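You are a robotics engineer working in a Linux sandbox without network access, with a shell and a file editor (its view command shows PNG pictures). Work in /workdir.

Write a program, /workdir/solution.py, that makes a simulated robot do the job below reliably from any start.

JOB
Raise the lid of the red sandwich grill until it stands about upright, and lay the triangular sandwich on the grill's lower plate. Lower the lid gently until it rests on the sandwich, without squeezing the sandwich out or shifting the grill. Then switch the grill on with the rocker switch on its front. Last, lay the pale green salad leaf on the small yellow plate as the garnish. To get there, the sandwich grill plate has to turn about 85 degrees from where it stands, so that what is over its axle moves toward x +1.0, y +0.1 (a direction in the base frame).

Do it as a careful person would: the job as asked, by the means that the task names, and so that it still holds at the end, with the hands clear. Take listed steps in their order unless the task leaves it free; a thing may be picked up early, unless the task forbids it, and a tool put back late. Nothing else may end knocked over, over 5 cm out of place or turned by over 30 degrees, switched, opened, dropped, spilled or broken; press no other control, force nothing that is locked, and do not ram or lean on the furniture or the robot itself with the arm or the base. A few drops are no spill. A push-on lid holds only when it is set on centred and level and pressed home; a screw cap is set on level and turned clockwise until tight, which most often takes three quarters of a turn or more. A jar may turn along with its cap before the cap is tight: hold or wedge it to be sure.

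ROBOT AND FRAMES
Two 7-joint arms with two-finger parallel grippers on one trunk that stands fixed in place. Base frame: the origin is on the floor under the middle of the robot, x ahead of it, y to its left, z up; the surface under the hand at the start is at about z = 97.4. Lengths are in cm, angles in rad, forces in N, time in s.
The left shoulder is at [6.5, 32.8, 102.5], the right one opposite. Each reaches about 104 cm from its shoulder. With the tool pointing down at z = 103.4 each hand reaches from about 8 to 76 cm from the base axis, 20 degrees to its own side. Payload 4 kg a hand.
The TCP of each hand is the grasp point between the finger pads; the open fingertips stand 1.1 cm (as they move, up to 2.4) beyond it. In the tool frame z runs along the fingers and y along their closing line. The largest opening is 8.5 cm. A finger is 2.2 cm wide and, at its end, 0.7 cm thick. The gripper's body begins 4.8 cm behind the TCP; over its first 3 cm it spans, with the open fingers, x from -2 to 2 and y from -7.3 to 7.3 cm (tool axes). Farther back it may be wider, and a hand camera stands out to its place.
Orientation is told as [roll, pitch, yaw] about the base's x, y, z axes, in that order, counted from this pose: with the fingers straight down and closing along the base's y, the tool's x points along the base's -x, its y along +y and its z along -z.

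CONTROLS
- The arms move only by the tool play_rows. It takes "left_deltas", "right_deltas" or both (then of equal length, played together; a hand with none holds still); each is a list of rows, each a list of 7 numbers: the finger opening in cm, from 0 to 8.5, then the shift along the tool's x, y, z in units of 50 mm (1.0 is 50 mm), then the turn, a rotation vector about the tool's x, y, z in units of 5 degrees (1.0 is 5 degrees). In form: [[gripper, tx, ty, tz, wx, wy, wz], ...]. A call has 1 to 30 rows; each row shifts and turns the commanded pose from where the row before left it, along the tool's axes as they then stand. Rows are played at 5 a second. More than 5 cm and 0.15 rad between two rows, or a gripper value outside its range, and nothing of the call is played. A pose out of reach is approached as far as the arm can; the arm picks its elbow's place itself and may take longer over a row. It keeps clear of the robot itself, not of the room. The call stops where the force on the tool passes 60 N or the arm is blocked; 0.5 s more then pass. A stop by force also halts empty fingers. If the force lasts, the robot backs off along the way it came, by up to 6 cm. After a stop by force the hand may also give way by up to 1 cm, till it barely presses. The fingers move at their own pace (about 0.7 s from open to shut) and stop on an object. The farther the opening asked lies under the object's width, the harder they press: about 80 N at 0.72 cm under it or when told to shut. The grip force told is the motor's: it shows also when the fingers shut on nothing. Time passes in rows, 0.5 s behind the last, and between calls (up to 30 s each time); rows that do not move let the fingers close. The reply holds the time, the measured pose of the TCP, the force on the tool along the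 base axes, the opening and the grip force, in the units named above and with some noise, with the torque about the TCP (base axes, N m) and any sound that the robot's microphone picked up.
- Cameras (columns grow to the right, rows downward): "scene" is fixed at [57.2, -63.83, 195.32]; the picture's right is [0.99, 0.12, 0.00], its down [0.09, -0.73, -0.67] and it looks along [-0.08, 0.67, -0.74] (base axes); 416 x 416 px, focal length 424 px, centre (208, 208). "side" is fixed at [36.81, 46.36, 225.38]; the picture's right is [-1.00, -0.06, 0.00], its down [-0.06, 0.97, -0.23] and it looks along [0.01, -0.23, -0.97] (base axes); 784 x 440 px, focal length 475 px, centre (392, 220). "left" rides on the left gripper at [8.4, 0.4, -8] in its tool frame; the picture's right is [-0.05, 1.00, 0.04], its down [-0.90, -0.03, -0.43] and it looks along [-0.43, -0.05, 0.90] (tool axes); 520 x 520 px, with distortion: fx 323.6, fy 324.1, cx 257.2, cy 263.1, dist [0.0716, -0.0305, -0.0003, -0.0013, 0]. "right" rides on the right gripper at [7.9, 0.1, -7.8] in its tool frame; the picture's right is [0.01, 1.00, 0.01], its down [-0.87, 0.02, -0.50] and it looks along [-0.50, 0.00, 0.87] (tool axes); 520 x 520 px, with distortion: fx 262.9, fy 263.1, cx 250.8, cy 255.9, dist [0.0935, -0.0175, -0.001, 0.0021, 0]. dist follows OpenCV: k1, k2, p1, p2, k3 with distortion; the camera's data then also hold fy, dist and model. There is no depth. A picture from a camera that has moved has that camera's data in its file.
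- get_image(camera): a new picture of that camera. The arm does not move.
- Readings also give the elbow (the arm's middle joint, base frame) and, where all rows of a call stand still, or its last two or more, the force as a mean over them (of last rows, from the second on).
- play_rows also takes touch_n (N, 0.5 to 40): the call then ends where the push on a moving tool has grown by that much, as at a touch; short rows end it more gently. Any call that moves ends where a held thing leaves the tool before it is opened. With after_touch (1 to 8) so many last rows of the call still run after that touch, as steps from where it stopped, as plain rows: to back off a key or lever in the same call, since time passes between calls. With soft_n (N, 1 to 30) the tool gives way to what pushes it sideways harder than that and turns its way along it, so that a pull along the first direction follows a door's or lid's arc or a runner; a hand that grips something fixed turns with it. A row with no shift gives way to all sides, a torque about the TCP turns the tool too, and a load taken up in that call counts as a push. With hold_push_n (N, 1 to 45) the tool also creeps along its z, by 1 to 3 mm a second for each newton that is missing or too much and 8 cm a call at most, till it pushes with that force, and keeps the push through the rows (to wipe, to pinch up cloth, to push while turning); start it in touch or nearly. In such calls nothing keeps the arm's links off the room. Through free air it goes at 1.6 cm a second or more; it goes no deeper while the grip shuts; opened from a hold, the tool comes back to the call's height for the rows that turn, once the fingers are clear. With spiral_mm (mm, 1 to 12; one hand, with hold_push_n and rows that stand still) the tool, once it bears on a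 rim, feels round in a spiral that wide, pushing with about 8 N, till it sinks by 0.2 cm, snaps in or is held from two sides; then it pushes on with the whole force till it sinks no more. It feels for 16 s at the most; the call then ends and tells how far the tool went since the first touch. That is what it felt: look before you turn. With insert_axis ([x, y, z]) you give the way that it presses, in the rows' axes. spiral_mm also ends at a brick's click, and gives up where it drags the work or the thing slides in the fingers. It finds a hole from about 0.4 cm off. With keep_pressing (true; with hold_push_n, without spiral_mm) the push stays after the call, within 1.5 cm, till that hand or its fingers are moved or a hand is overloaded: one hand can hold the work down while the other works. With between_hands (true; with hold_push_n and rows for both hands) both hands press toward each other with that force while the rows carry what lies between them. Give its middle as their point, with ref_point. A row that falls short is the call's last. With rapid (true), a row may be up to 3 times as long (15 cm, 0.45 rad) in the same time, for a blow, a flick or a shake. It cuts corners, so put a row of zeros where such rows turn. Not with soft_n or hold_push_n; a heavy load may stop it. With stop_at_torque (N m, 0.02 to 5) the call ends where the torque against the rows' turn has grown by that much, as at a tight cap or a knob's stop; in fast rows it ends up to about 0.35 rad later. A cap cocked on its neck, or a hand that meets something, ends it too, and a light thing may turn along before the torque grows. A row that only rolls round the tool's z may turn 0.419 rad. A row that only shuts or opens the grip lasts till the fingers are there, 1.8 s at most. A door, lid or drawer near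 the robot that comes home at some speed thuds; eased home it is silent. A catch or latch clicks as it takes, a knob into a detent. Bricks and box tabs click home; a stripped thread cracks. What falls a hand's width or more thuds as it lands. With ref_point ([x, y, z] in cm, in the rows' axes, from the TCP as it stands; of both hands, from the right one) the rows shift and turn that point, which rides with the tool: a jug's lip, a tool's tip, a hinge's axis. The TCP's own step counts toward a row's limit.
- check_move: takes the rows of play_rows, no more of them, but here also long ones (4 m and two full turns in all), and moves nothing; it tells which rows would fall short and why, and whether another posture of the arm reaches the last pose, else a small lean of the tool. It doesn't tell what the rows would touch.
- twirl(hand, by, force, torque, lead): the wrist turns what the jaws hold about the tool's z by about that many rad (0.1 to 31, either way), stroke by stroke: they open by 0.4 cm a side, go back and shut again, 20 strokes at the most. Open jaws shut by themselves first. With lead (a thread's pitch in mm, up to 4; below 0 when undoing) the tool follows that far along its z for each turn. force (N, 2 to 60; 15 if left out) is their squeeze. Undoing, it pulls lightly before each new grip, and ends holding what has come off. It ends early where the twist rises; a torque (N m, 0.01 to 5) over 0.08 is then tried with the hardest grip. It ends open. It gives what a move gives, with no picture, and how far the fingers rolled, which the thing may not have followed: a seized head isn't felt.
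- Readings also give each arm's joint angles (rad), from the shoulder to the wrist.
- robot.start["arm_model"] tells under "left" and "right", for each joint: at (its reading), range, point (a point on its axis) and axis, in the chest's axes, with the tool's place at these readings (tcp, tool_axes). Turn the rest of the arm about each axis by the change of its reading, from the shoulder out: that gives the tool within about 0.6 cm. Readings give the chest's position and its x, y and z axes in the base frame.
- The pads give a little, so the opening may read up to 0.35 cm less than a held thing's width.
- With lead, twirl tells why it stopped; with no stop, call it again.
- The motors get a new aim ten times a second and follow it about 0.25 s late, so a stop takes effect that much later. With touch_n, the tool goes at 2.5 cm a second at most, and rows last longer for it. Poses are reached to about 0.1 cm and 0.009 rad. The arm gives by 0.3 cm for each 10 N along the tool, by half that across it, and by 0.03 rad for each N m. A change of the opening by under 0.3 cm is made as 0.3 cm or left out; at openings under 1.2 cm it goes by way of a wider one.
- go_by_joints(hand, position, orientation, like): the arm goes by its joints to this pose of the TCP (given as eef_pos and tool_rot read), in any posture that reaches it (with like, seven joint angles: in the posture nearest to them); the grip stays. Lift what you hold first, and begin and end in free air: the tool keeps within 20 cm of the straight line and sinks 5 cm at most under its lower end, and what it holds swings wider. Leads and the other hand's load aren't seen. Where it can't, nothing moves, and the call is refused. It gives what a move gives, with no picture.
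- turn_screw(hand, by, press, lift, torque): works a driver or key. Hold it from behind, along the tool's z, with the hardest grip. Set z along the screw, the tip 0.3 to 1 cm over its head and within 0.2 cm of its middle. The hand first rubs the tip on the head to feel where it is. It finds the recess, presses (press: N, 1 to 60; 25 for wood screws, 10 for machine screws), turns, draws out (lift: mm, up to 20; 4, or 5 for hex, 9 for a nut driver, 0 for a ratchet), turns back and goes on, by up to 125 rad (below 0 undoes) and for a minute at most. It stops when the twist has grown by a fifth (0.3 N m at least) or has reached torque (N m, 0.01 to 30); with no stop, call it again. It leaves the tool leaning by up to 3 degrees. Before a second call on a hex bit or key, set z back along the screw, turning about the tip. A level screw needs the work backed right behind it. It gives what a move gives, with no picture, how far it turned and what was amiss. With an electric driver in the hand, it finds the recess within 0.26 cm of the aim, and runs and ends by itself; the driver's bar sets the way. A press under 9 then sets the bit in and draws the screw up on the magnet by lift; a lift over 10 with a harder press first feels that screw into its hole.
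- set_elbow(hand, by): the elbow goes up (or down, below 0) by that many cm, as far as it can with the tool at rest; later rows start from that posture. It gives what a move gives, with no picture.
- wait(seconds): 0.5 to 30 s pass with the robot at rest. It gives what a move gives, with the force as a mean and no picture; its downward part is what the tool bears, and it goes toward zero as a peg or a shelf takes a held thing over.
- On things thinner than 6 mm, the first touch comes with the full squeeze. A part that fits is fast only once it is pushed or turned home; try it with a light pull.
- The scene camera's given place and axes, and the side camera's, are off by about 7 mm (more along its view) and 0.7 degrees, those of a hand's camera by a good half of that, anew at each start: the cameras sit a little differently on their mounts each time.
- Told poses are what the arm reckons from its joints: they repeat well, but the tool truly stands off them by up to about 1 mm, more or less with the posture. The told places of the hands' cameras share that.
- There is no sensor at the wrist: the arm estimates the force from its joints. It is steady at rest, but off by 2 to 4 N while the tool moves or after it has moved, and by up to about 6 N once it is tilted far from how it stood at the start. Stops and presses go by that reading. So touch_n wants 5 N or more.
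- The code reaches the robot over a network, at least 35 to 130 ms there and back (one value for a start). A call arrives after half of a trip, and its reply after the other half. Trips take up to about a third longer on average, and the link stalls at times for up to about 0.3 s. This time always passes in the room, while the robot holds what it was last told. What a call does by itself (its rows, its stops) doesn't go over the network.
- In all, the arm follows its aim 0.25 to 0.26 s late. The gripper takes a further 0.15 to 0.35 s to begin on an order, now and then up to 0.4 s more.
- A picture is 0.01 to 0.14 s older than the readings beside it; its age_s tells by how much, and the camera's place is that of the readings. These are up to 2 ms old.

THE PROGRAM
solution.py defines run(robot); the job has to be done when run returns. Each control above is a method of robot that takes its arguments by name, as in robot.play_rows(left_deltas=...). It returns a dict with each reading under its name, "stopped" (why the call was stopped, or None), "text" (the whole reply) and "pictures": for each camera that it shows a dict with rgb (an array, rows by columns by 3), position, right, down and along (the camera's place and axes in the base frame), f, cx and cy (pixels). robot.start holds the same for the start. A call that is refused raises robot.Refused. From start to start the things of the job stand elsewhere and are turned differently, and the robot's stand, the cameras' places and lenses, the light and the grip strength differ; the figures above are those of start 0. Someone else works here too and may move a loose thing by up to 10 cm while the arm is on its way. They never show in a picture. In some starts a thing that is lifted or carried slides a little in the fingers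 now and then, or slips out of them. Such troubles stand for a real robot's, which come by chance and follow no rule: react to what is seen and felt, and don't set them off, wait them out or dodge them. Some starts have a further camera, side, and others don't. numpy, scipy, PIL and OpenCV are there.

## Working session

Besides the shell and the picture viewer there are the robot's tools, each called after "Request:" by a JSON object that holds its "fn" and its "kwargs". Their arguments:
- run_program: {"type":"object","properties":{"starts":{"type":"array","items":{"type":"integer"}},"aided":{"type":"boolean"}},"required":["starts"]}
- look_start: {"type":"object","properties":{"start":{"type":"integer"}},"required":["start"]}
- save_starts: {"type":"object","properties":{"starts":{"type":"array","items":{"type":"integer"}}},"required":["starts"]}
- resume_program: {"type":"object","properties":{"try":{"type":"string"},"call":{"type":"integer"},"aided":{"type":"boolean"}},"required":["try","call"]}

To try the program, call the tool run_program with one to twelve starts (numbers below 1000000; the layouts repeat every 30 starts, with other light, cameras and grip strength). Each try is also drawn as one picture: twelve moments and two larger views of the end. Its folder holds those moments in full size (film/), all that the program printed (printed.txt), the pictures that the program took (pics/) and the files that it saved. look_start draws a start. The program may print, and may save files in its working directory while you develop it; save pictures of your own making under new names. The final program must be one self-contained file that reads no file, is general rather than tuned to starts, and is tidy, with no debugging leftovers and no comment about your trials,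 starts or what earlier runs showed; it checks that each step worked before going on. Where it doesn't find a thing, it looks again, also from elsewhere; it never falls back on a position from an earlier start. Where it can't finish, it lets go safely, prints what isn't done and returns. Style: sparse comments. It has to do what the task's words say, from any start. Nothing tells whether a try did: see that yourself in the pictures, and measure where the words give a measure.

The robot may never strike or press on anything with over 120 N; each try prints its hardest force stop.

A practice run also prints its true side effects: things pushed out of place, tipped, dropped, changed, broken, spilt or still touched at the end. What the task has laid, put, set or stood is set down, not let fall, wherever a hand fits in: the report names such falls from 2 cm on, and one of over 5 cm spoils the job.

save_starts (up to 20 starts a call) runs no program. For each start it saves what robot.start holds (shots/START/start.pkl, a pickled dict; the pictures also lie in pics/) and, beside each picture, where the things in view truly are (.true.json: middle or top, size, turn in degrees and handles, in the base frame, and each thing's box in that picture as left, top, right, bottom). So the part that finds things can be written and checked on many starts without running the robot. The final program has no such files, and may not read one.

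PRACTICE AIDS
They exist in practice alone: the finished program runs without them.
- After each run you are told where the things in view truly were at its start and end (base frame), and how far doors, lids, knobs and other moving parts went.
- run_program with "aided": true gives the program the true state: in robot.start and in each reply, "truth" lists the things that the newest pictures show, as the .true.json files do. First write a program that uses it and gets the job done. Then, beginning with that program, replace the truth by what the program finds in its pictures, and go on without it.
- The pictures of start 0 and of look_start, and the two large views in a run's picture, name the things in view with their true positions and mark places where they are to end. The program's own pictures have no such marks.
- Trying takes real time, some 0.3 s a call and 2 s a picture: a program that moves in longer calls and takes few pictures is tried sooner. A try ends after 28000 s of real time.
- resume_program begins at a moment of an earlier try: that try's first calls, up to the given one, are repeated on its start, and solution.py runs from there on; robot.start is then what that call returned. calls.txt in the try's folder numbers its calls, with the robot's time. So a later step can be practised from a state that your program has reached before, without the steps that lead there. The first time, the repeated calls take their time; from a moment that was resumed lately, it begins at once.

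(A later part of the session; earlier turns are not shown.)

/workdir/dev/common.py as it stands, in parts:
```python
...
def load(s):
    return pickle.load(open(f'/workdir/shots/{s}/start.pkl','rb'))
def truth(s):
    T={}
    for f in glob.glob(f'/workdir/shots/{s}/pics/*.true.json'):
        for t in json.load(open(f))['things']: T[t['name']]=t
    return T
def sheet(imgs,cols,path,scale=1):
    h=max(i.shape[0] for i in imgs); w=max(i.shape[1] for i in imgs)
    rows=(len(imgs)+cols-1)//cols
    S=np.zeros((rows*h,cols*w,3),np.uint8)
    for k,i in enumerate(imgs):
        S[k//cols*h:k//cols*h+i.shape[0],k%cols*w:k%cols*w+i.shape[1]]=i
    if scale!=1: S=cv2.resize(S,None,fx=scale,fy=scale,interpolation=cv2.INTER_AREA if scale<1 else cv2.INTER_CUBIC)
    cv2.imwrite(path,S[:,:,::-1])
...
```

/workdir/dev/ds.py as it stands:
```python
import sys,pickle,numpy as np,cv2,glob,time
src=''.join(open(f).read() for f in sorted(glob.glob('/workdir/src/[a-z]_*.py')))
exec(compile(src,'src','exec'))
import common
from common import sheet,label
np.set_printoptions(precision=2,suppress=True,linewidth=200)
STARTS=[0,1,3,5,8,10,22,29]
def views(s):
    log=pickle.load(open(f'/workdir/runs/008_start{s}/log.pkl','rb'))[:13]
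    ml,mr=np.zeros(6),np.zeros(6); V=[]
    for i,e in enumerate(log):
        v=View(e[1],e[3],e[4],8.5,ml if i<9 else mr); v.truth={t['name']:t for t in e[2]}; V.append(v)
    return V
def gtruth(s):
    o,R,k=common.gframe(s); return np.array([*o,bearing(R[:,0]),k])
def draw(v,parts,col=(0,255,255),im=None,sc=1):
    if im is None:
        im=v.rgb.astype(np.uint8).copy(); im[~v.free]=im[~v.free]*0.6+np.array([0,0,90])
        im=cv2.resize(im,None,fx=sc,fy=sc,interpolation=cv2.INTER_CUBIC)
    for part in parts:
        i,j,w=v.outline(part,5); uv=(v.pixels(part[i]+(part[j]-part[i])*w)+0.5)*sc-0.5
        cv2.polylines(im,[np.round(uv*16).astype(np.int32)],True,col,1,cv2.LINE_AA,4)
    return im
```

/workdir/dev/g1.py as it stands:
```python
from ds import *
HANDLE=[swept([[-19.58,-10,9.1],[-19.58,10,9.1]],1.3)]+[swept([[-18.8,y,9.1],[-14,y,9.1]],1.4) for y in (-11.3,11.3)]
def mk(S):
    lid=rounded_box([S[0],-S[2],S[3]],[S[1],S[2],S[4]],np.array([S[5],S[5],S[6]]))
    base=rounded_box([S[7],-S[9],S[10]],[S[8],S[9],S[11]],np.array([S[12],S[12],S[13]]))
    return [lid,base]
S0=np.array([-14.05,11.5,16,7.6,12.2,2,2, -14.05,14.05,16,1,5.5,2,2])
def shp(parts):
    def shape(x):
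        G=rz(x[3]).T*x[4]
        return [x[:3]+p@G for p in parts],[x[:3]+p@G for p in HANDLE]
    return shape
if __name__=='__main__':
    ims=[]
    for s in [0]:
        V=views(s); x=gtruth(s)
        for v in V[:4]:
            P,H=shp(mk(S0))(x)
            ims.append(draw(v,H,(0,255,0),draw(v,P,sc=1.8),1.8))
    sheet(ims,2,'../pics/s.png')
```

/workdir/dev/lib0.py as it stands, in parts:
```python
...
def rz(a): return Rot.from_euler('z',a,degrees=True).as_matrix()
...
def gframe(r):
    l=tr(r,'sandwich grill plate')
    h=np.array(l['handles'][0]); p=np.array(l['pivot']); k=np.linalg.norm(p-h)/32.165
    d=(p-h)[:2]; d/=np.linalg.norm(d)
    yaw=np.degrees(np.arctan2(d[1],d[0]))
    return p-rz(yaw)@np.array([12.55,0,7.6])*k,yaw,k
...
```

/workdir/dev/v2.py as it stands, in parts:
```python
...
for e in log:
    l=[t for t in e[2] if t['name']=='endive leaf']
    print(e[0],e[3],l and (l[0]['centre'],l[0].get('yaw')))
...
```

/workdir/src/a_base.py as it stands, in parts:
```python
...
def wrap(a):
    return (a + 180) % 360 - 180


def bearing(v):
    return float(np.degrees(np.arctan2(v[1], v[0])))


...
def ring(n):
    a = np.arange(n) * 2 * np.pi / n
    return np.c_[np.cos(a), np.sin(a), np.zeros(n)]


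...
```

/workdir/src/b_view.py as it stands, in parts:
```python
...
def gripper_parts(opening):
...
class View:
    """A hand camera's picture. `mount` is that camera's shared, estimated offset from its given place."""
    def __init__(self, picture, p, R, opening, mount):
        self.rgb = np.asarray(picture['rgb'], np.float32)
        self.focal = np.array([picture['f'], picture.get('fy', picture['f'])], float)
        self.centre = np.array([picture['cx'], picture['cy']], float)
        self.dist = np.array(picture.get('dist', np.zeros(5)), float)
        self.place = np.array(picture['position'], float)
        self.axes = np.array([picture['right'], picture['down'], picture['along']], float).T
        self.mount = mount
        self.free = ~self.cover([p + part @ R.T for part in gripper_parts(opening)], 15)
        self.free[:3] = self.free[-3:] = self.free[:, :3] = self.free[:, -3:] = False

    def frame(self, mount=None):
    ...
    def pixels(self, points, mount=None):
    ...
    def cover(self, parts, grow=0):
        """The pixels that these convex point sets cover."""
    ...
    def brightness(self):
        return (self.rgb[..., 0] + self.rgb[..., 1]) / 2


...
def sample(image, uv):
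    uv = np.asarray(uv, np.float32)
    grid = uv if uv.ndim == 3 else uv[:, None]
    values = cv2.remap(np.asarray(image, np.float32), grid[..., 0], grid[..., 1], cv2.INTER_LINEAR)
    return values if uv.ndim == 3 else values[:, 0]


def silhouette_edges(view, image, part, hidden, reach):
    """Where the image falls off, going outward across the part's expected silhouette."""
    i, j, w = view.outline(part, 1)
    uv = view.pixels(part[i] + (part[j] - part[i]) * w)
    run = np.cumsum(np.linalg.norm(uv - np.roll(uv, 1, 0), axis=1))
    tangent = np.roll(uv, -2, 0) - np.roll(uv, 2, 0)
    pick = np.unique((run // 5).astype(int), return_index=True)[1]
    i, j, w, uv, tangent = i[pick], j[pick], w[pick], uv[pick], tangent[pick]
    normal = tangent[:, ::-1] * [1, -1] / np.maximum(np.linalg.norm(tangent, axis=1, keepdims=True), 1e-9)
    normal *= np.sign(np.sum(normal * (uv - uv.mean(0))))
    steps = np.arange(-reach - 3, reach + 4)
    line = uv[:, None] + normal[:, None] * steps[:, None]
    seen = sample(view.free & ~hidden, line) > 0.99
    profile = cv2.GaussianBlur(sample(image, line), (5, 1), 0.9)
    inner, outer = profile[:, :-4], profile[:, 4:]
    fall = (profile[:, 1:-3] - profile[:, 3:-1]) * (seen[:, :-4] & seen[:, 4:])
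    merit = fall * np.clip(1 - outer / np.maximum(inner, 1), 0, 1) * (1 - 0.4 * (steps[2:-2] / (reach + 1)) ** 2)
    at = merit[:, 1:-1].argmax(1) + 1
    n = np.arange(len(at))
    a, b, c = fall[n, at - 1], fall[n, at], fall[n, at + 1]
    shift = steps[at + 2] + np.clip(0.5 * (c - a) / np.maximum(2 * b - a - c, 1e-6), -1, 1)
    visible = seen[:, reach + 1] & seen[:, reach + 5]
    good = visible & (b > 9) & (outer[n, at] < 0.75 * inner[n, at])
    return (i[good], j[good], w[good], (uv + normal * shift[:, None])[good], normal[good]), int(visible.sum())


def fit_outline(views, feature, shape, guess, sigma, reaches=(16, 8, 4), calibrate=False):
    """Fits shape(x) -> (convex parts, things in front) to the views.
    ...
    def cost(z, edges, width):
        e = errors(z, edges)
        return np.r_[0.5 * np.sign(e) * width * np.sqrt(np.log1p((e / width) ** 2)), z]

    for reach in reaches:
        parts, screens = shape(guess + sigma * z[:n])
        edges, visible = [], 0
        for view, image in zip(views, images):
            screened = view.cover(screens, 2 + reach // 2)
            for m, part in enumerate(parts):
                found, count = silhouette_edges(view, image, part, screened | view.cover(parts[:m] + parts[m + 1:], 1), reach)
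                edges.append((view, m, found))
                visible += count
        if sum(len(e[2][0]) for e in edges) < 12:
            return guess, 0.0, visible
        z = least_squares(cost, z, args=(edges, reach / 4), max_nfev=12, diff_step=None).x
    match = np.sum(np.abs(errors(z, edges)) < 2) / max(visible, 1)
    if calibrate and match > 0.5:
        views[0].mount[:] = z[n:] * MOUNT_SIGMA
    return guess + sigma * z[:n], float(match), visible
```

```bash
cd /workdir/dev; sed -i "s/picture\['cy'\]\], float)/picture['cy']], float) - 0.5/; s/^MOUNT_SIGMA.*/MOUNT_SIGMA = np.array([0.25, 0.25, 0.5, 0.004, 0.004, 0.004])/" ../src/b_view.py; python3 g2.py | tail -17; cat > g3.py <<'E'
from g1 import *
S,M=pickle.load(open('shape.pkl','rb'))
rng=np.random.default_rng(0)
for si,s in enumerate(STARTS):
    V=views(s); x=gtruth(s); t=time.time()
    y,m,n=fit_outline(V[:5],View.redness,shp(mk(S)),x+rng.normal(size=5)*[.7,.7,.7,2,.02],[3,3,3,8,.08],(24,12,6,3),True)
    print(s,(y-x)*[1,1,1,1,100],round(m,2),n,(V[0].mount-M[2*si])*[1,1,1,57,57,57],round(time.time()-t,1))
E
python3 g3.py
```

```text
3 4656 0.27500789017883087 0.9205326460481099 [-13.94  10.27  16.01   7.95  12.82   2.08   2.12 -14.06  11.97  16.05   0.97   5.15   1.72   2.07]
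[[ 0.07  0.31 -0.25 -0.37  0.2  -0.14]
 [ 0.33  0.32 -0.17 -0.19  0.2  -0.16]
 [-0.49 -0.45 -0.29  0.12 -0.01  0.36]
 [-0.27  0.29 -0.19 -0.   -0.1   0.  ]
 [-0.42 -0.03 -0.71 -0.18  0.06  0.07]
 [ 0.24  0.14 -0.27 -0.1   0.15  0.29]
 [ 0.33  0.12 -0.78  0.13  0.21  0.17]
 [ 0.16 -0.4  -0.3   0.2   0.05  0.08]
 [ 0.17  0.24 -1.31 -0.13  0.3  -0.17]
 [ 0.38 -0.12  0.01  0.01  0.18 -0.26]
 [-0.09 -0.02  0.41 -0.26  0.11  0.1 ]
 [ 0.07 -0.17 -0.24  0.02  0.13 -0.11]
 [-0.18  0.07 -0.58 -0.23  0.04  0.08]
 [ 0.02  0.17  0.48 -0.1  -0.07 -0.15]
 [-0.1   0.05 -0.31 -0.13 -0.04  0.01]
 [ 0.1  -0.03 -0.08 -0.08  0.13 -0.08]]
0 [-0.19 -0.04  0.12 -0.2  -0.72] 0.73 573 [-0.09 -0.08  0.13  0.01  0.03  0.14] 0.4
1 [-0.02  0.05 -0.05  0.14 -0.33] 0.79 580 [ 0.06  0.06  0.28 -0.04  0.   -0.19] 0.4
3 [ 0.08 -0.11 -0.08 -0.36 -0.36] 0.95 481 [ 0.13 -0.03  0.29  0.03 -0.13  0.12] 0.4
5 [ 0.05 -0.05 -0.    0.26 -0.06] 0.95 433 [-0.1  -0.17  0.15 -0.16  0.07 -0.11] 0.3
8 [ 0.17 -0.03 -0.19 -0.2  -0.48] 0.95 429 [-0.01 -0.1   0.62 -0.   -0.07  0.17] 0.3
10 [0.01 0.2  0.14 0.01 0.09] 0.9 405 [-0.02  0.2  -0.21  0.1  -0.01 -0.05] 0.3
22 [ 0.03  0.05 -0.   -0.05 -0.35] 0.98 439 [-0.01  0.05  0.19  0.05  0.    0.02] 0.3
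29 [ 0.15 -0.06 -0.03 -0.08  0.58] 0.98 492 [-0.01 -0.02 -0.14  0.06  0.03  0.05] 0.4
```

```bash
cd /workdir/dev; cat > s1.py <<'E'
from ds import *
S,M=pickle.load(open('shape.pkl','rb'))
def mk(S):
    L,y0,y1,r1,r2,z0,z1=S
    plan=np.vstack([[x,y,0]+ring(24)*r for x,y,r in[(-L+r1,y0+r1,r1),(L-r1,y0+r1,r1),(0,y1-r2,r2)]])
    return np.vstack([plan+UP*z0,plan+UP*z1])
S0=np.array([7.45,-3.85,3.85,.4,.9,.2,4.7])
if __name__=='__main__':
  ims=[]
  for si,s in enumerate(STARTS[:4]):
    V=views(s); V[0].mount[:]=M[2*si]; g=gtruth(s); t=V[6].truth['sandwich']; print(t,g[4])
    for v in V[6:9]:
        P=np.r_[t['centre'][:2],g[2]]+mk(S0)@rz(t['yaw']).T*g[4]
        ims.append(draw(v,[P],sc=1.2))
  sheet(ims,3,'../pics/s.png',0.8)
E
python3 s1.py
```

```text
{'name': 'sandwich', 'centre': [37.3, 52.9, 99.8], 'size': [14.9, 7.7, 4.8], 'yaw': 25.0, 'tilt': 0, 'foot_top_z': [97.4, 102.2]} 1.000035404481807
{'name': 'sandwich', 'centre': [38.9, 21.6, 97.1], 'size': [14.5, 7.6, 4.7], 'yaw': -18.0, 'tilt': 0, 'foot_top_z': [94.8, 99.5]} 0.9775226137126896
{'name': 'sandwich', 'centre': [33.0, 13.1, 88.5], 'size': [13.2, 6.9, 4.3], 'yaw': -109.0, 'tilt': 0, 'foot_top_z': [86.4, 90.6]} 0.8847963529330822
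{'name': 'sandwich', 'centre': [42.8, 42.3, 87.5], 'size': [13.0, 6.8, 4.2], 'yaw': 141.0, 'tilt': 0, 'foot_top_z': [85.4, 89.6]} 0.8758172146691452
```

View /workdir/pics/s.png

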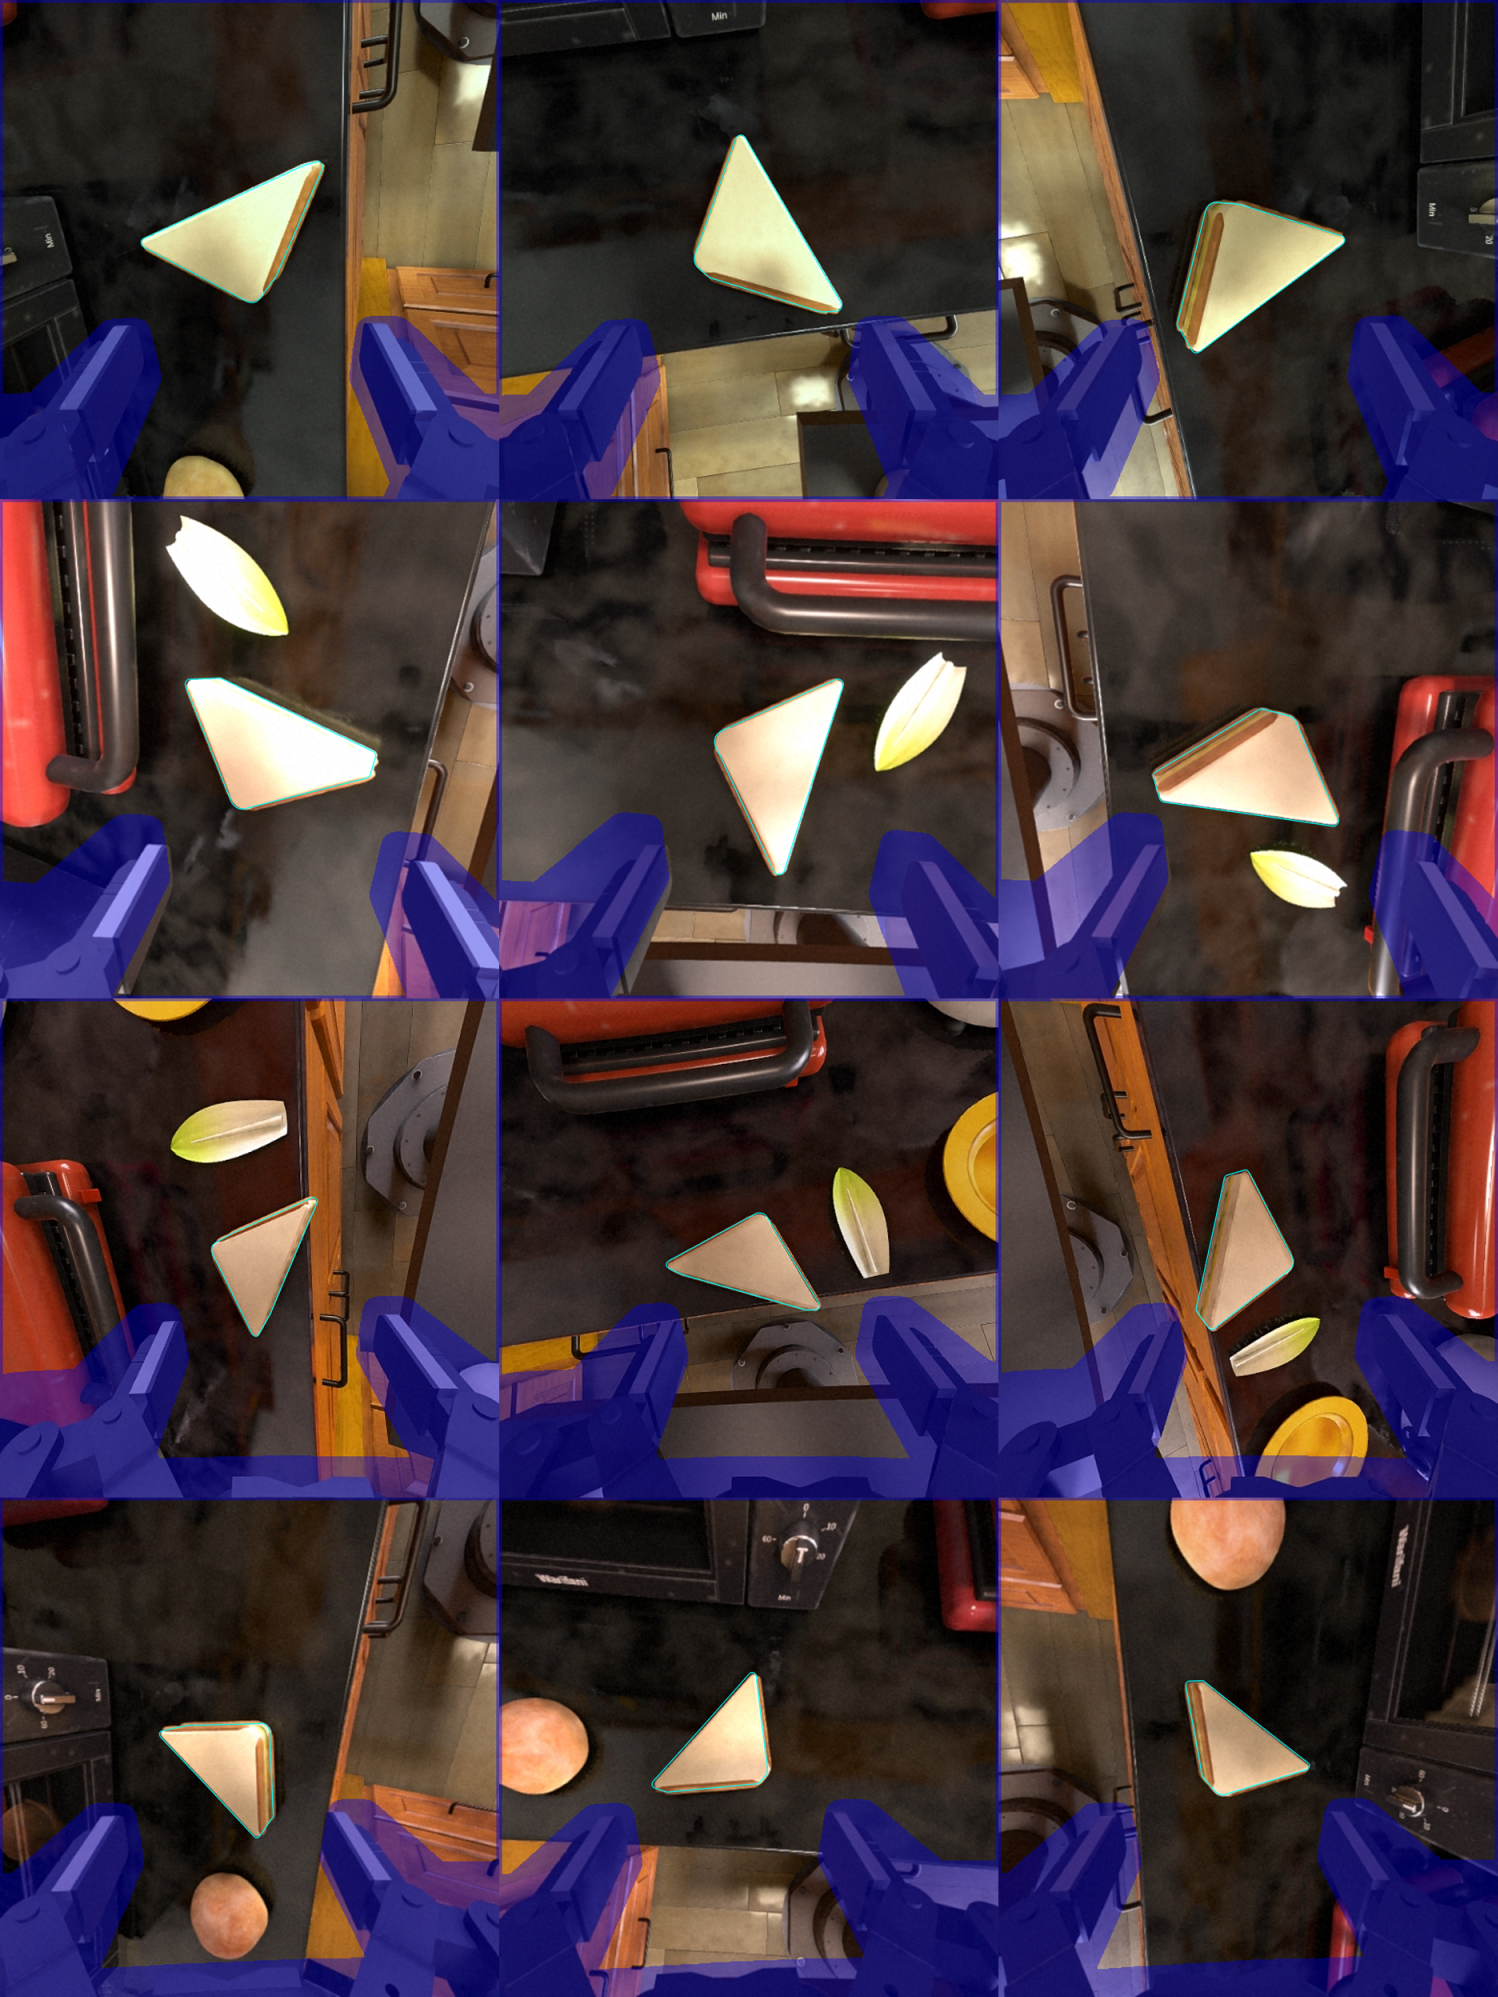

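```bash
cd /workdir/src; python3 - <<'E'
s=open('b_view.py').read()
s=s.replace("""        self.free = ~self.cover([p + part @ R.T for part in gripper_parts(opening)], 15)
        self.free[:3] = self.free[-3:] = self.free[:, :3] = self.free[:, -3:] = False
""","""        self.gripper = [p + part @ R.T for part in gripper_parts(opening)]

    def free(self):
        mask = ~self.cover(self.gripper, 12 if self.mount.any() else 24)
        mask[:3] = mask[-3:] = mask[:, :3] = mask[:, -3:] = False
        return mask
""")
s=s.replace("sample(view.free & ~hidden, line)","sample(~hidden, line)")
s=s.replace("screened = view.cover(screens, 2 + reach // 2)","screened = view.cover(screens, 2 + reach // 2) | ~view.free()")
s=s.replace("""        return (self.rgb[..., 0] + self.rgb[..., 1]) / 2
""","""        return 110 * np.log1p(self.rgb[..., :2].max(2) / 50)

    def yellowness(self):
        return np.maximum(self.rgb[..., :2].min(2) - self.rgb[..., 2], 0)
""")
s=s.replace(", diff_step=None","")
open('b_view.py','w').write(s)
E
cd ../dev; sed -i 's/im\[~v.free\]=im\[~v.free\]/fr=v.free(); im[~fr]=im[~fr]/' ds.py; cat > s2.py <<'E'
from ds import *
import s1
S,M=pickle.load(open('shape.pkl','rb'))
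D={s:views(s) for s in STARTS}
for si,s in enumerate(STARTS): D[s][0].mount[:]=M[2*si]; D[s][9].mount[:]=M[2*si+1]
def leaf(S):
    y=np.array([S[0],-3.5,-1,1.5,3.5,5,S[1]]); w=np.r_[S[2:8],0.05]; z=np.interp(y,[-6,0,6],S[8:11])
    return np.vstack([np.c_[w,y,z],np.c_[-w,y,z],[[0,-4,0.3],[0,3,0.3]]])
def plate(S): return np.vstack([ring(72)*S[0]+UP*S[1],ring(72)*S[0]+UP*(S[1]-0.2)])
def learn(name,mk,S0,use,feature,size):
    n=len(S0); z=np.zeros(n); obs=[]
    for s in STARTS:
        for vi in use:
            v=D[s][vi]; t=v.truth.get(name)
            if t and 'yaw' in t: obs.append((s,v,np.r_[t['centre'][:2],gtruth(s)[2],t['yaw'],max(t['size'])/size]))
    z=np.zeros(n+3*len(STARTS))
    def world(z,s,x):
        a=n+3*STARTS.index(s)
        return x[:3]+np.r_[z[a:a+2]*0.05,0]+mk(S0+z[:n]*0.5)@rz(x[3]+0.5*z[a+2]).T*x[4]
    def err(z,E):
        out=[]
        for s,v,x,(i,j,w,uv,nr) in E:
            p=world(z,s,x); out.append(np.sum((v.pixels(p[i]*(1-w)+p[j]*w)-uv)*nr,1))
        return np.concatenate(out)
    def cost(z,E,wd):
        e=err(z,E); return np.r_[0.5*np.sign(e)*wd*np.sqrt(np.log1p((e/wd)**2)),z]
    for reach in (10,6,4,4):
        E=[]
        for s,v,x in obs:
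            f,c=silhouette_edges(v,feature(v),world(z,s,x),~v.free(),reach)
            if len(f[0]): E.append((s,v,x,f))
        z=least_squares(cost,z,args=(E,reach/4),max_nfev=8).x
        e=err(z,E)
    print(name,len(e),np.median(abs(e)),np.mean(abs(e)<2),S0+z[:n]*0.5,flush=True); print(z[n:].reshape(-1,3).T*[[.05],[.05],[.5]])
    return [draw(v,[world(z,s,x)]) for s,v,x in obs]
learn('sandwich',s1.mk,s1.S0,[5,6,7,8],View.brightness,14.9)
a=learn('endive leaf',leaf,np.array([-6.2,6.2,1.2,2,2.35,2.3,1.8,1,1.2,1.5,1.2]),[3,4,10,11,12],View.brightness,12.5)
b=learn('used plate',plate,np.array([9.2,2.0]),[4,9,10,11,12],View.yellowness,18.4)
sheet(a[3::5]+b[1::4][:8],4,'../pics/s.png',0.9)
E
python3 s2.py
```

```text
sandwich 2564 0.35094699377177113 0.9801092043681747 [ 7.58 -3.9   3.94  0.63  1.91  0.14  4.55]
[[ 0.06 -0.04 -0.04 -0.01  0.09  0.1   0.    0.06]
 [-0.04 -0.01 -0.02 -0.08  0.01  0.02  0.03  0.04]
 [ 0.32  0.14  0.22 -0.25 -0.17 -0.14  0.31 -0.19]]
endive leaf 2193 0.5043888548865021 0.9274965800273598 [-5.84  6.71  1.33  1.93  2.35  2.38  1.97  1.41  0.55  1.58  0.59]
[[ 0.08 -0.04 -0.17  0.07 -0.07  0.17  0.02 -0.08]
 [ 0.    0.09  0.04  0.15 -0.02  0.06 -0.08  0.06]
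 [-0.5   0.17  0.37  0.15 -0.2  -0.3  -0.25  0.05]]
used plate 2117 0.33419782616902177 0.9669343410486537 [9.18 1.7 ]
[[ 0.05 -0.1  -0.    0.03 -0.04 -0.01 -0.01  0.01]
 [-0.01 -0.09  0.02  0.06  0.09  0.04 -0.03  0.06]
 [-0.   -0.   -0.    0.    0.01 -0.    0.    0.01]]
```

View /workdir/pics/s.png

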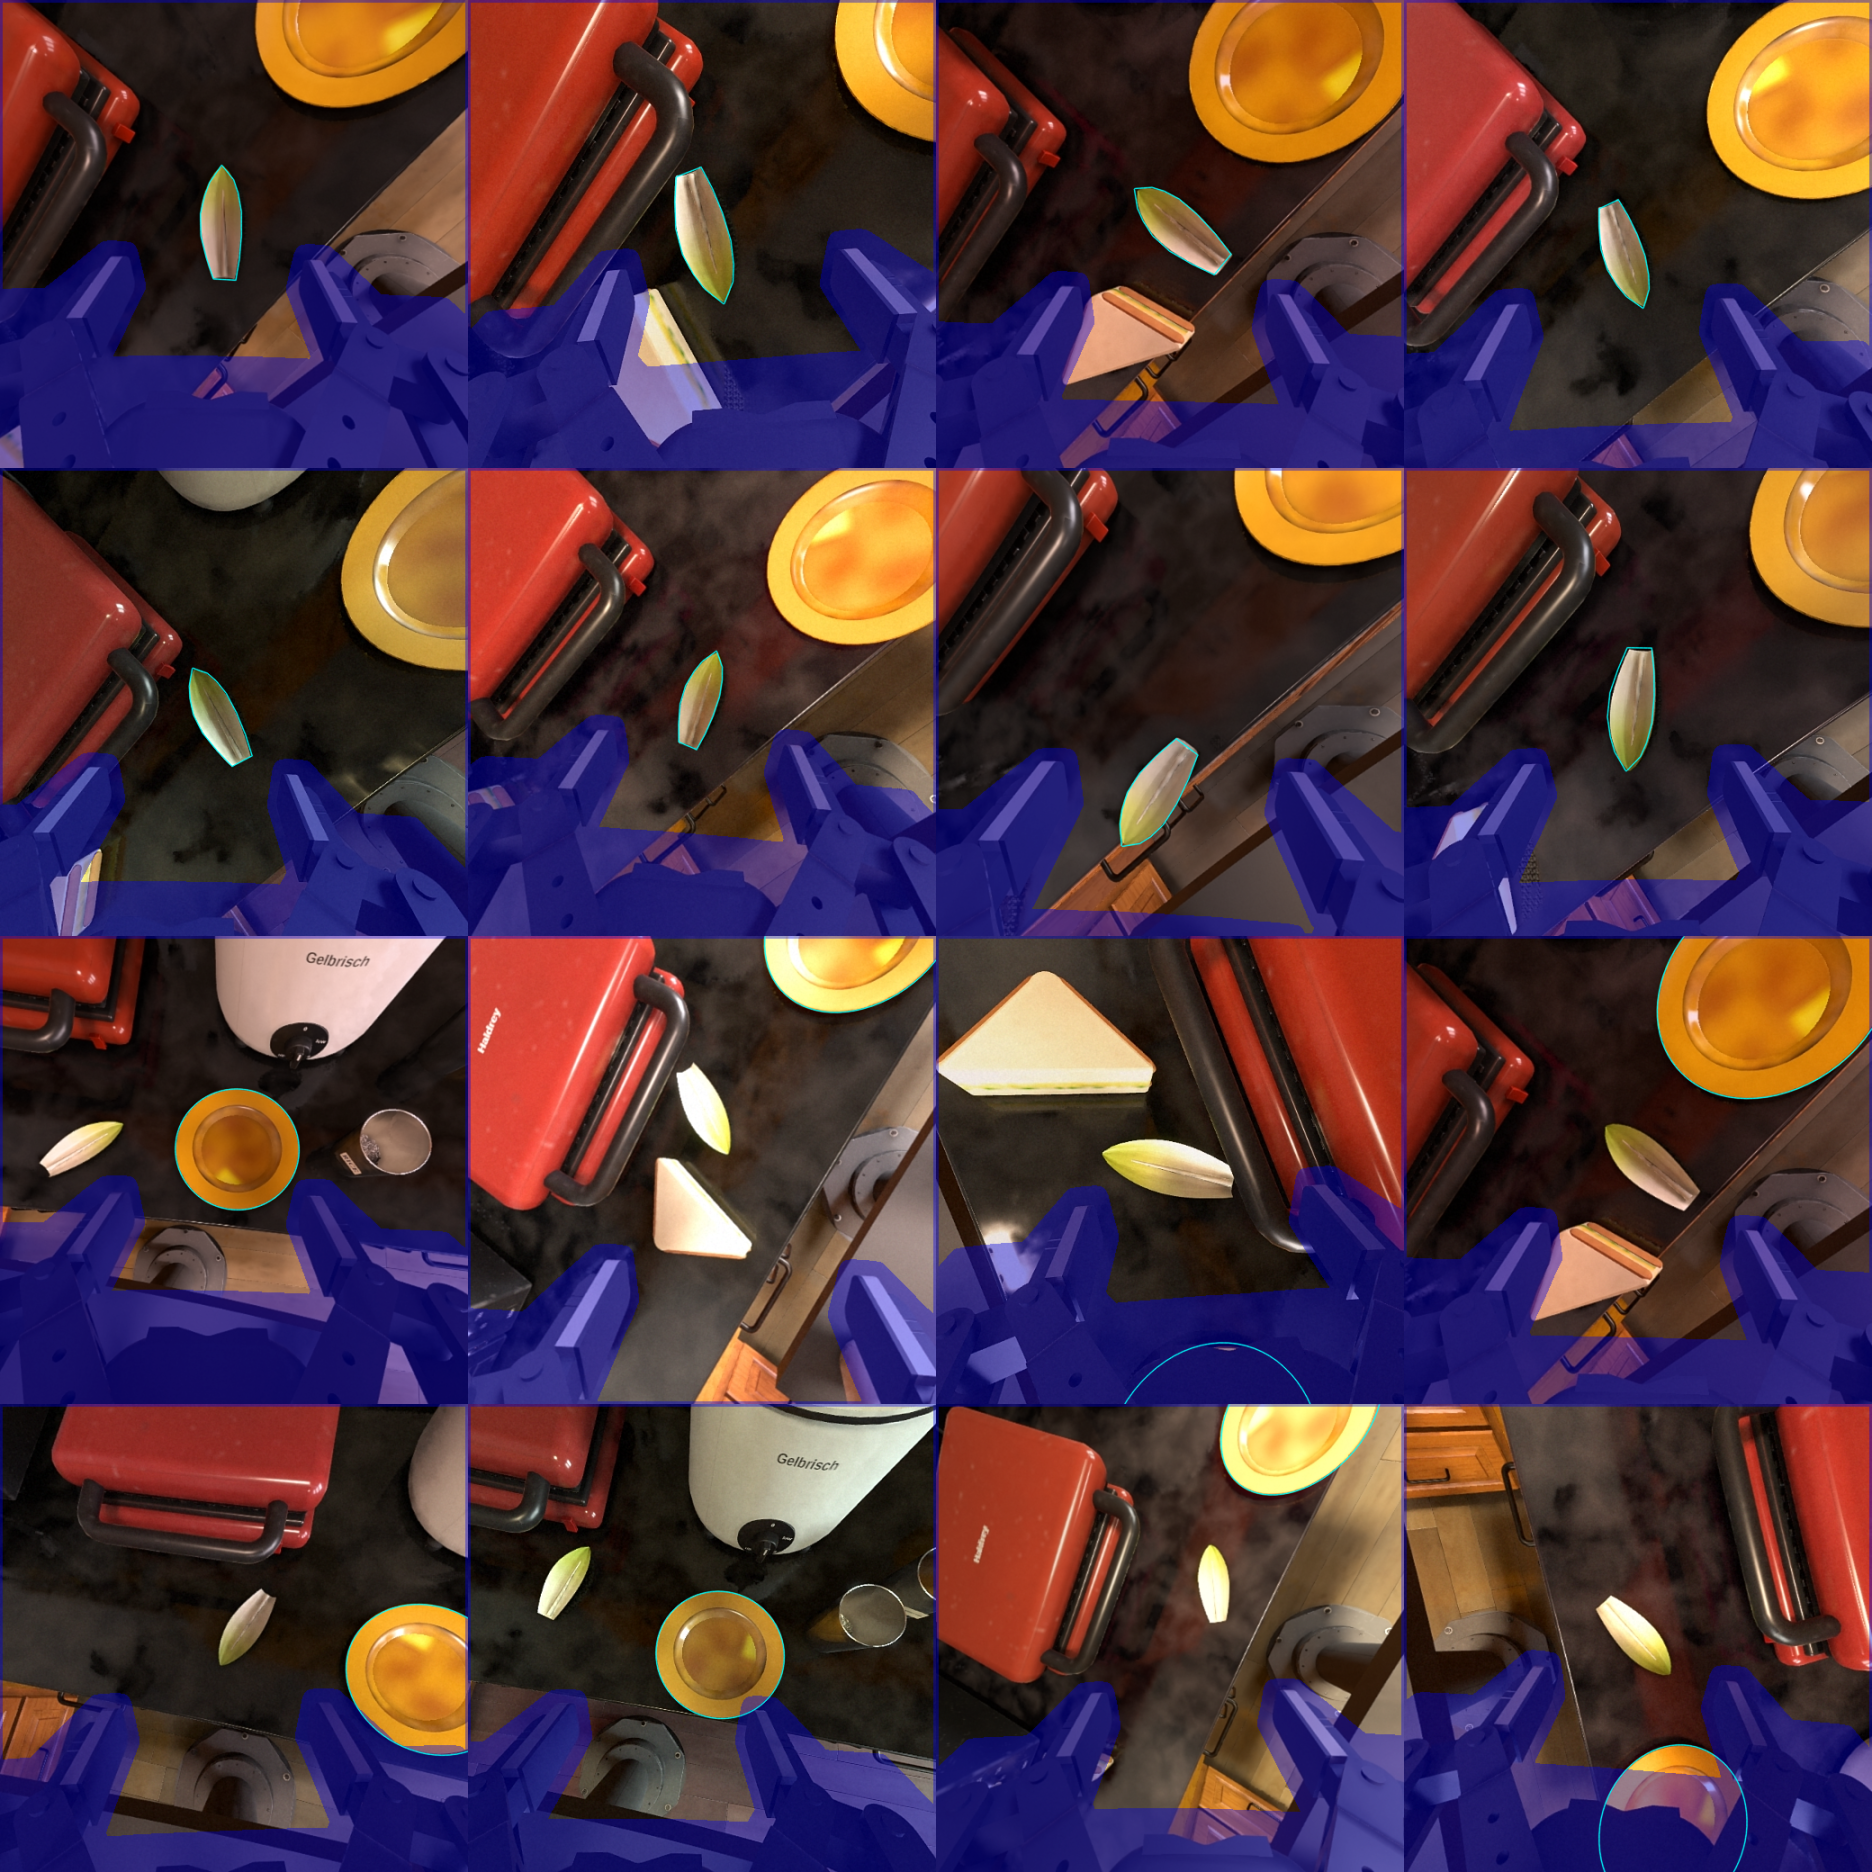

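```bash
cd /workdir/dev; cat > v3.py <<'E'
from ds import *
for s in STARTS:
    V=views(s); t0=common.truth(s)['endive leaf']
    print(s,t0['centre'],t0['yaw'],t0['foot_top_z'],t0['size'],gtruth(s)[2],[ (v.truth['endive leaf']['centre'],v.truth['endive leaf'].get('yaw'),v.truth['endive leaf'].get('tilt')) for v in (V[0],V[4],V[12]) if 'endive leaf' in v.truth])
for s in range(30):
    T=common.truth(s); o,R,k=common.gframe(s); y=bearing(R[:,0])
    f=lambda n:(((np.array(T[n]['centre'])-o)@R/k)[:2],round(wrap(T[n]['yaw']-y)))
    print(s,round(k,2),'sw',*f('sandwich'),'leaf',*f('endive leaf'),round(max(T['endive leaf']['size'])/12.5/k,2),'plate',f('used plate')[0],'cup',f('rice cup')[0] if 'rice cup' in T else '')
E
python3 v3.py; cat ../runs/008_start22/calls.txt | cut -c1-100 | head -30
```

```text
0 [43.3, 7.8, 98.2] -133.0 [97.1, 99.2] [4.7, 12.5, 1.7] 97.4 [([43.3, 7.8, 98.2], -133.0, 0), ([43.3, 7.8, 98.2], -133.0, 0), ([43.3, 7.8, 98.2], -133.0, 0)]
1 [44.0, 8.2, 95.5] 55.0 [94.4, 96.5] [4.6, 12.3, 1.7] 94.8 [([44.0, 8.2, 95.5], 55.0, 0), ([44.0, 8.2, 95.5], 55.0, 0), ([44.0, 8.2, 95.5], 55.0, 0)]
3 [36.4, 2.4, 87.0] -81.0 [86.1, 88.0] [4.4, 11.7, 1.6] 86.4 [([36.4, 2.4, 87.0], -81.0, 0), ([36.4, 2.4, 87.0], -81.0, 0), ([36.4, 2.4, 87.0], -81.0, 0)]
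5 [44.3, -0.2, 86.0] 64.0 [85.1, 86.9] [4.1, 10.8, 1.5] 85.4 [([44.3, -0.2, 86.0], 64.0, 0), ([44.3, -0.2, 86.0], 64.0, 0), ([44.3, -0.2, 86.0], 64.0, 0)]
8 [52.5, 6.3, 88.5] -102.0 [87.5, 89.5] [4.4, 11.8, 1.6] 87.8 [([52.5, 6.3, 88.5], -102.0, 0), ([52.5, 6.3, 88.5], -102.0, 0), ([52.5, 6.3, 88.5], -102.0, 0)]
10 [43.1, 0.5, 85.5] -149.0 [84.6, 86.4] [3.9, 10.5, 1.4] 84.9 [([43.1, 0.5, 85.5], -149.0, 0), ([43.1, 0.5, 85.5], -149.0, 0), ([43.1, 0.5, 85.5], -149.0, 0)]
22 [33.7, 10.3, 90.1] -111.0 [89.2, 91.1] [4.3, 11.5, 1.5] 89.5 [([34.0, 13.1, 90.1], -72.0, 0), ([31.5, 16.2, 90.1], -26.0, 0), ([28.6, 16.8, 90.1], 14.0, 0)]
29 [46.6, 3.2, 100.4] 38.0 [99.3, 101.5] [4.9, 13.0, 1.7] 99.7 [([46.6, 3.2, 100.4], 38.0, 0), ([46.6, 3.2, 100.4], 38.0, 0), ([46.6, 3.2, 100.4], 38.0, 0)]
0 1.0 sw [-32.1   34.67] 20 leaf [-30.2  -10.79] -138 1.0 plate [-27.76 -33.8 ] cup [-26.95 -51.44]
1 0.98 sw [-27.97   9.33] -17 leaf [-22.45  -4.26] 56 1.01 plate [-28.16 -28.02] cup [-33.5  -50.45]
2 0.88 sw [-33.78  35.49] 108 leaf [-31.42   0.83] 97 1.04 plate [-30.99 -27.2 ] cup [-29.72 -50.31]
3 0.88 sw [-34.41  -4.26] -114 leaf [-31.73 -16.67] -86 1.06 plate [-29.67 -35.59] cup [-27.35 -60.  ]
4 0.99 sw [-27.65  12.91] -99 leaf [-30.62 -12.71] -84 1.0 plate [-30.1  -31.98] cup [-22.81 -49.28]
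5 0.88 sw [-30.09  38.43] 144 leaf [-25.8   -9.94] 67 0.99 plate [-28.26 -32.25] cup [-30.78 -60.06]
6 0.88 sw [-30.95  -0.78] 151 leaf [-34.61 -12.85] 120 0.96 plate [-28.61 -34.89] cup [-29.14 -59.86]
7 0.88 sw [-27.47  38.7 ] -123 leaf [-24.95   0.59] 110 0.97 plate [-30.3  -35.04] cup [-24.33 -51.26]
8 0.9 sw [-25.69  22.71] 83 leaf [-22.51 -11.95] -105 1.05 plate [-29.56 -37.32] cup [-23.39 -53.36]
9 0.9 sw [-22.2   38.21] 168 leaf [-34.56  -8.7 ] -60 0.96 plate [-30.71 -33.44] cup [-30.73 -51.39]
10 0.87 sw [-19.14  31.09] -124 leaf [-31.04  -7.8 ] -150 0.96 plate [-31.66 -29.63] cup [-32.74 -52.13]
11 0.99 sw [-33.47  20.01] 5 leaf [-34.89 -12.99] 0 0.98 plate [-27.06 -30.59] cup [-22.09 -53.78]
12 0.91 sw [-23.08  23.09] 96 leaf [-30.2   -0.92] 150 0.98 plate [-28.99 -38.84] cup [-27.5  -58.63]
13 0.97 sw [-25.33   6.04] 70 leaf [-30.15 -10.81] -86 1.01 plate [-25.43 -32.91] cup [-31.22 -53.52]
14 0.97 sw [-21.1   27.06] -109 leaf [-31.8    4.36] -56 0.95 plate [-27.02 -31.97] cup [-32.25 -53.91]
15 0.98 sw [-30.61  32.86] -113 leaf [-37.71  -9.33] -23 0.99 plate [-25.87 -30.54] cup [-22.38 -56.81]
16 0.99 sw [-24.8   30.38] 173 leaf [-28.36  -8.42] -38 0.98 plate [-30.47 -28.26] cup [-32.44 -57.57]
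17 0.9 sw [-27.74  36.88] -25 leaf [-22.97  -4.16] 23 0.95 plate [-27.28 -30.88] cup [-24.77 -58.77]
18 0.97 sw [-20.28  31.68] -155 leaf [-33.41  -3.55] -93 0.96 plate [-28.77 -35.87] cup [-22.76 -55.97]
19 0.99 sw [-30.95  29.68] 2 leaf [-23.07 -12.8 ] 132 1.06 plate [-27.92 -36.99] cup [-30.49 -54.52]
20 0.98 sw [-24.67  22.34] 70 leaf [-29.32  -6.78] -153 0.97 plate [-30.29 -34.82] cup [-24.9  -56.14]
21 0.99 sw [-28.97   6.01] 16 leaf [-29.42  -8.69] -140 1.02 plate [-28.63 -35.68] cup [-26.36 -55.62]
22 0.91 sw [-34.93  32.89] 82 leaf [-32.77  -4.63] -111 1.01 plate [-28.88 -29.54] cup [-30.56 -50.48]
23 0.98 sw [-19.35  26.7 ] 71 leaf [-28.4   -9.72] -123 0.97 plate [-30.97 -32.85] cup [-28.9  -49.76]
24 0.96 sw [-26.23  23.65] 92 leaf [-21.06  -8.1 ] -160 1.04 plate [-27.8  -35.05] cup [-22.76 -52.83]
25 1.0 sw [-29.94  31.84] 154 leaf [-34.97   6.34] -117 0.99 plate [-24.54 -36.25] cup [-26.05 -54.84]
26 0.99 sw [-30.18  22.16] -90 leaf [-26.82  -4.03] 97 1.06 plate [-30.38 -31.23] cup [-22.72 -52.97]
27 0.91 sw [-33.56   0.52] 80 leaf [-29.66 -15.18] -47 1.01 plate [-30.3  -37.96] cup [-31.86 -57.89]
28 0.88 sw [-24.41  17.25] -16 leaf [-31.29  -2.06] 32 1.06 plate [-28.42 -32.45] cup [-32.18 -52.85]
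29 1.01 sw [-29.1   24.45] -22 leaf [-27.26  -4.56] 42 1.03 plate [-29.61 -29.33] cup [-26.15 -47.21]
1 1.0 s play_rows
2 9.9 s go_by_joints
3 11.6 s play_rows
4 11.7 s get_image
5 14.6 s play_rows
6 14.7 s get_image
7 17.8 s play_rows
8 21.1 s play_rows
9 21.2 s get_image
10 23.2 s play_rows
11 23.2 s get_image
12 25.6 s play_rows
13 25.6 s get_image
14 28.1 s play_rows
15 28.2 s get_image
16 31.4 s play_rows
17 31.4 s get_image
18 34.5 s play_rows
19 34.6 s get_image
20 37.7 s play_rows
21 37.8 s get_image
22 40.7 s play_rows
23 41.7 s play_rows
24 49.9 s go_by_joints
25 51.6 s play_rows
26 51.6 s get_image
27 53.4 s play_rows
28 53.5 s get_image
29 57.7 s play_rows
30 57.8 s get_image
```

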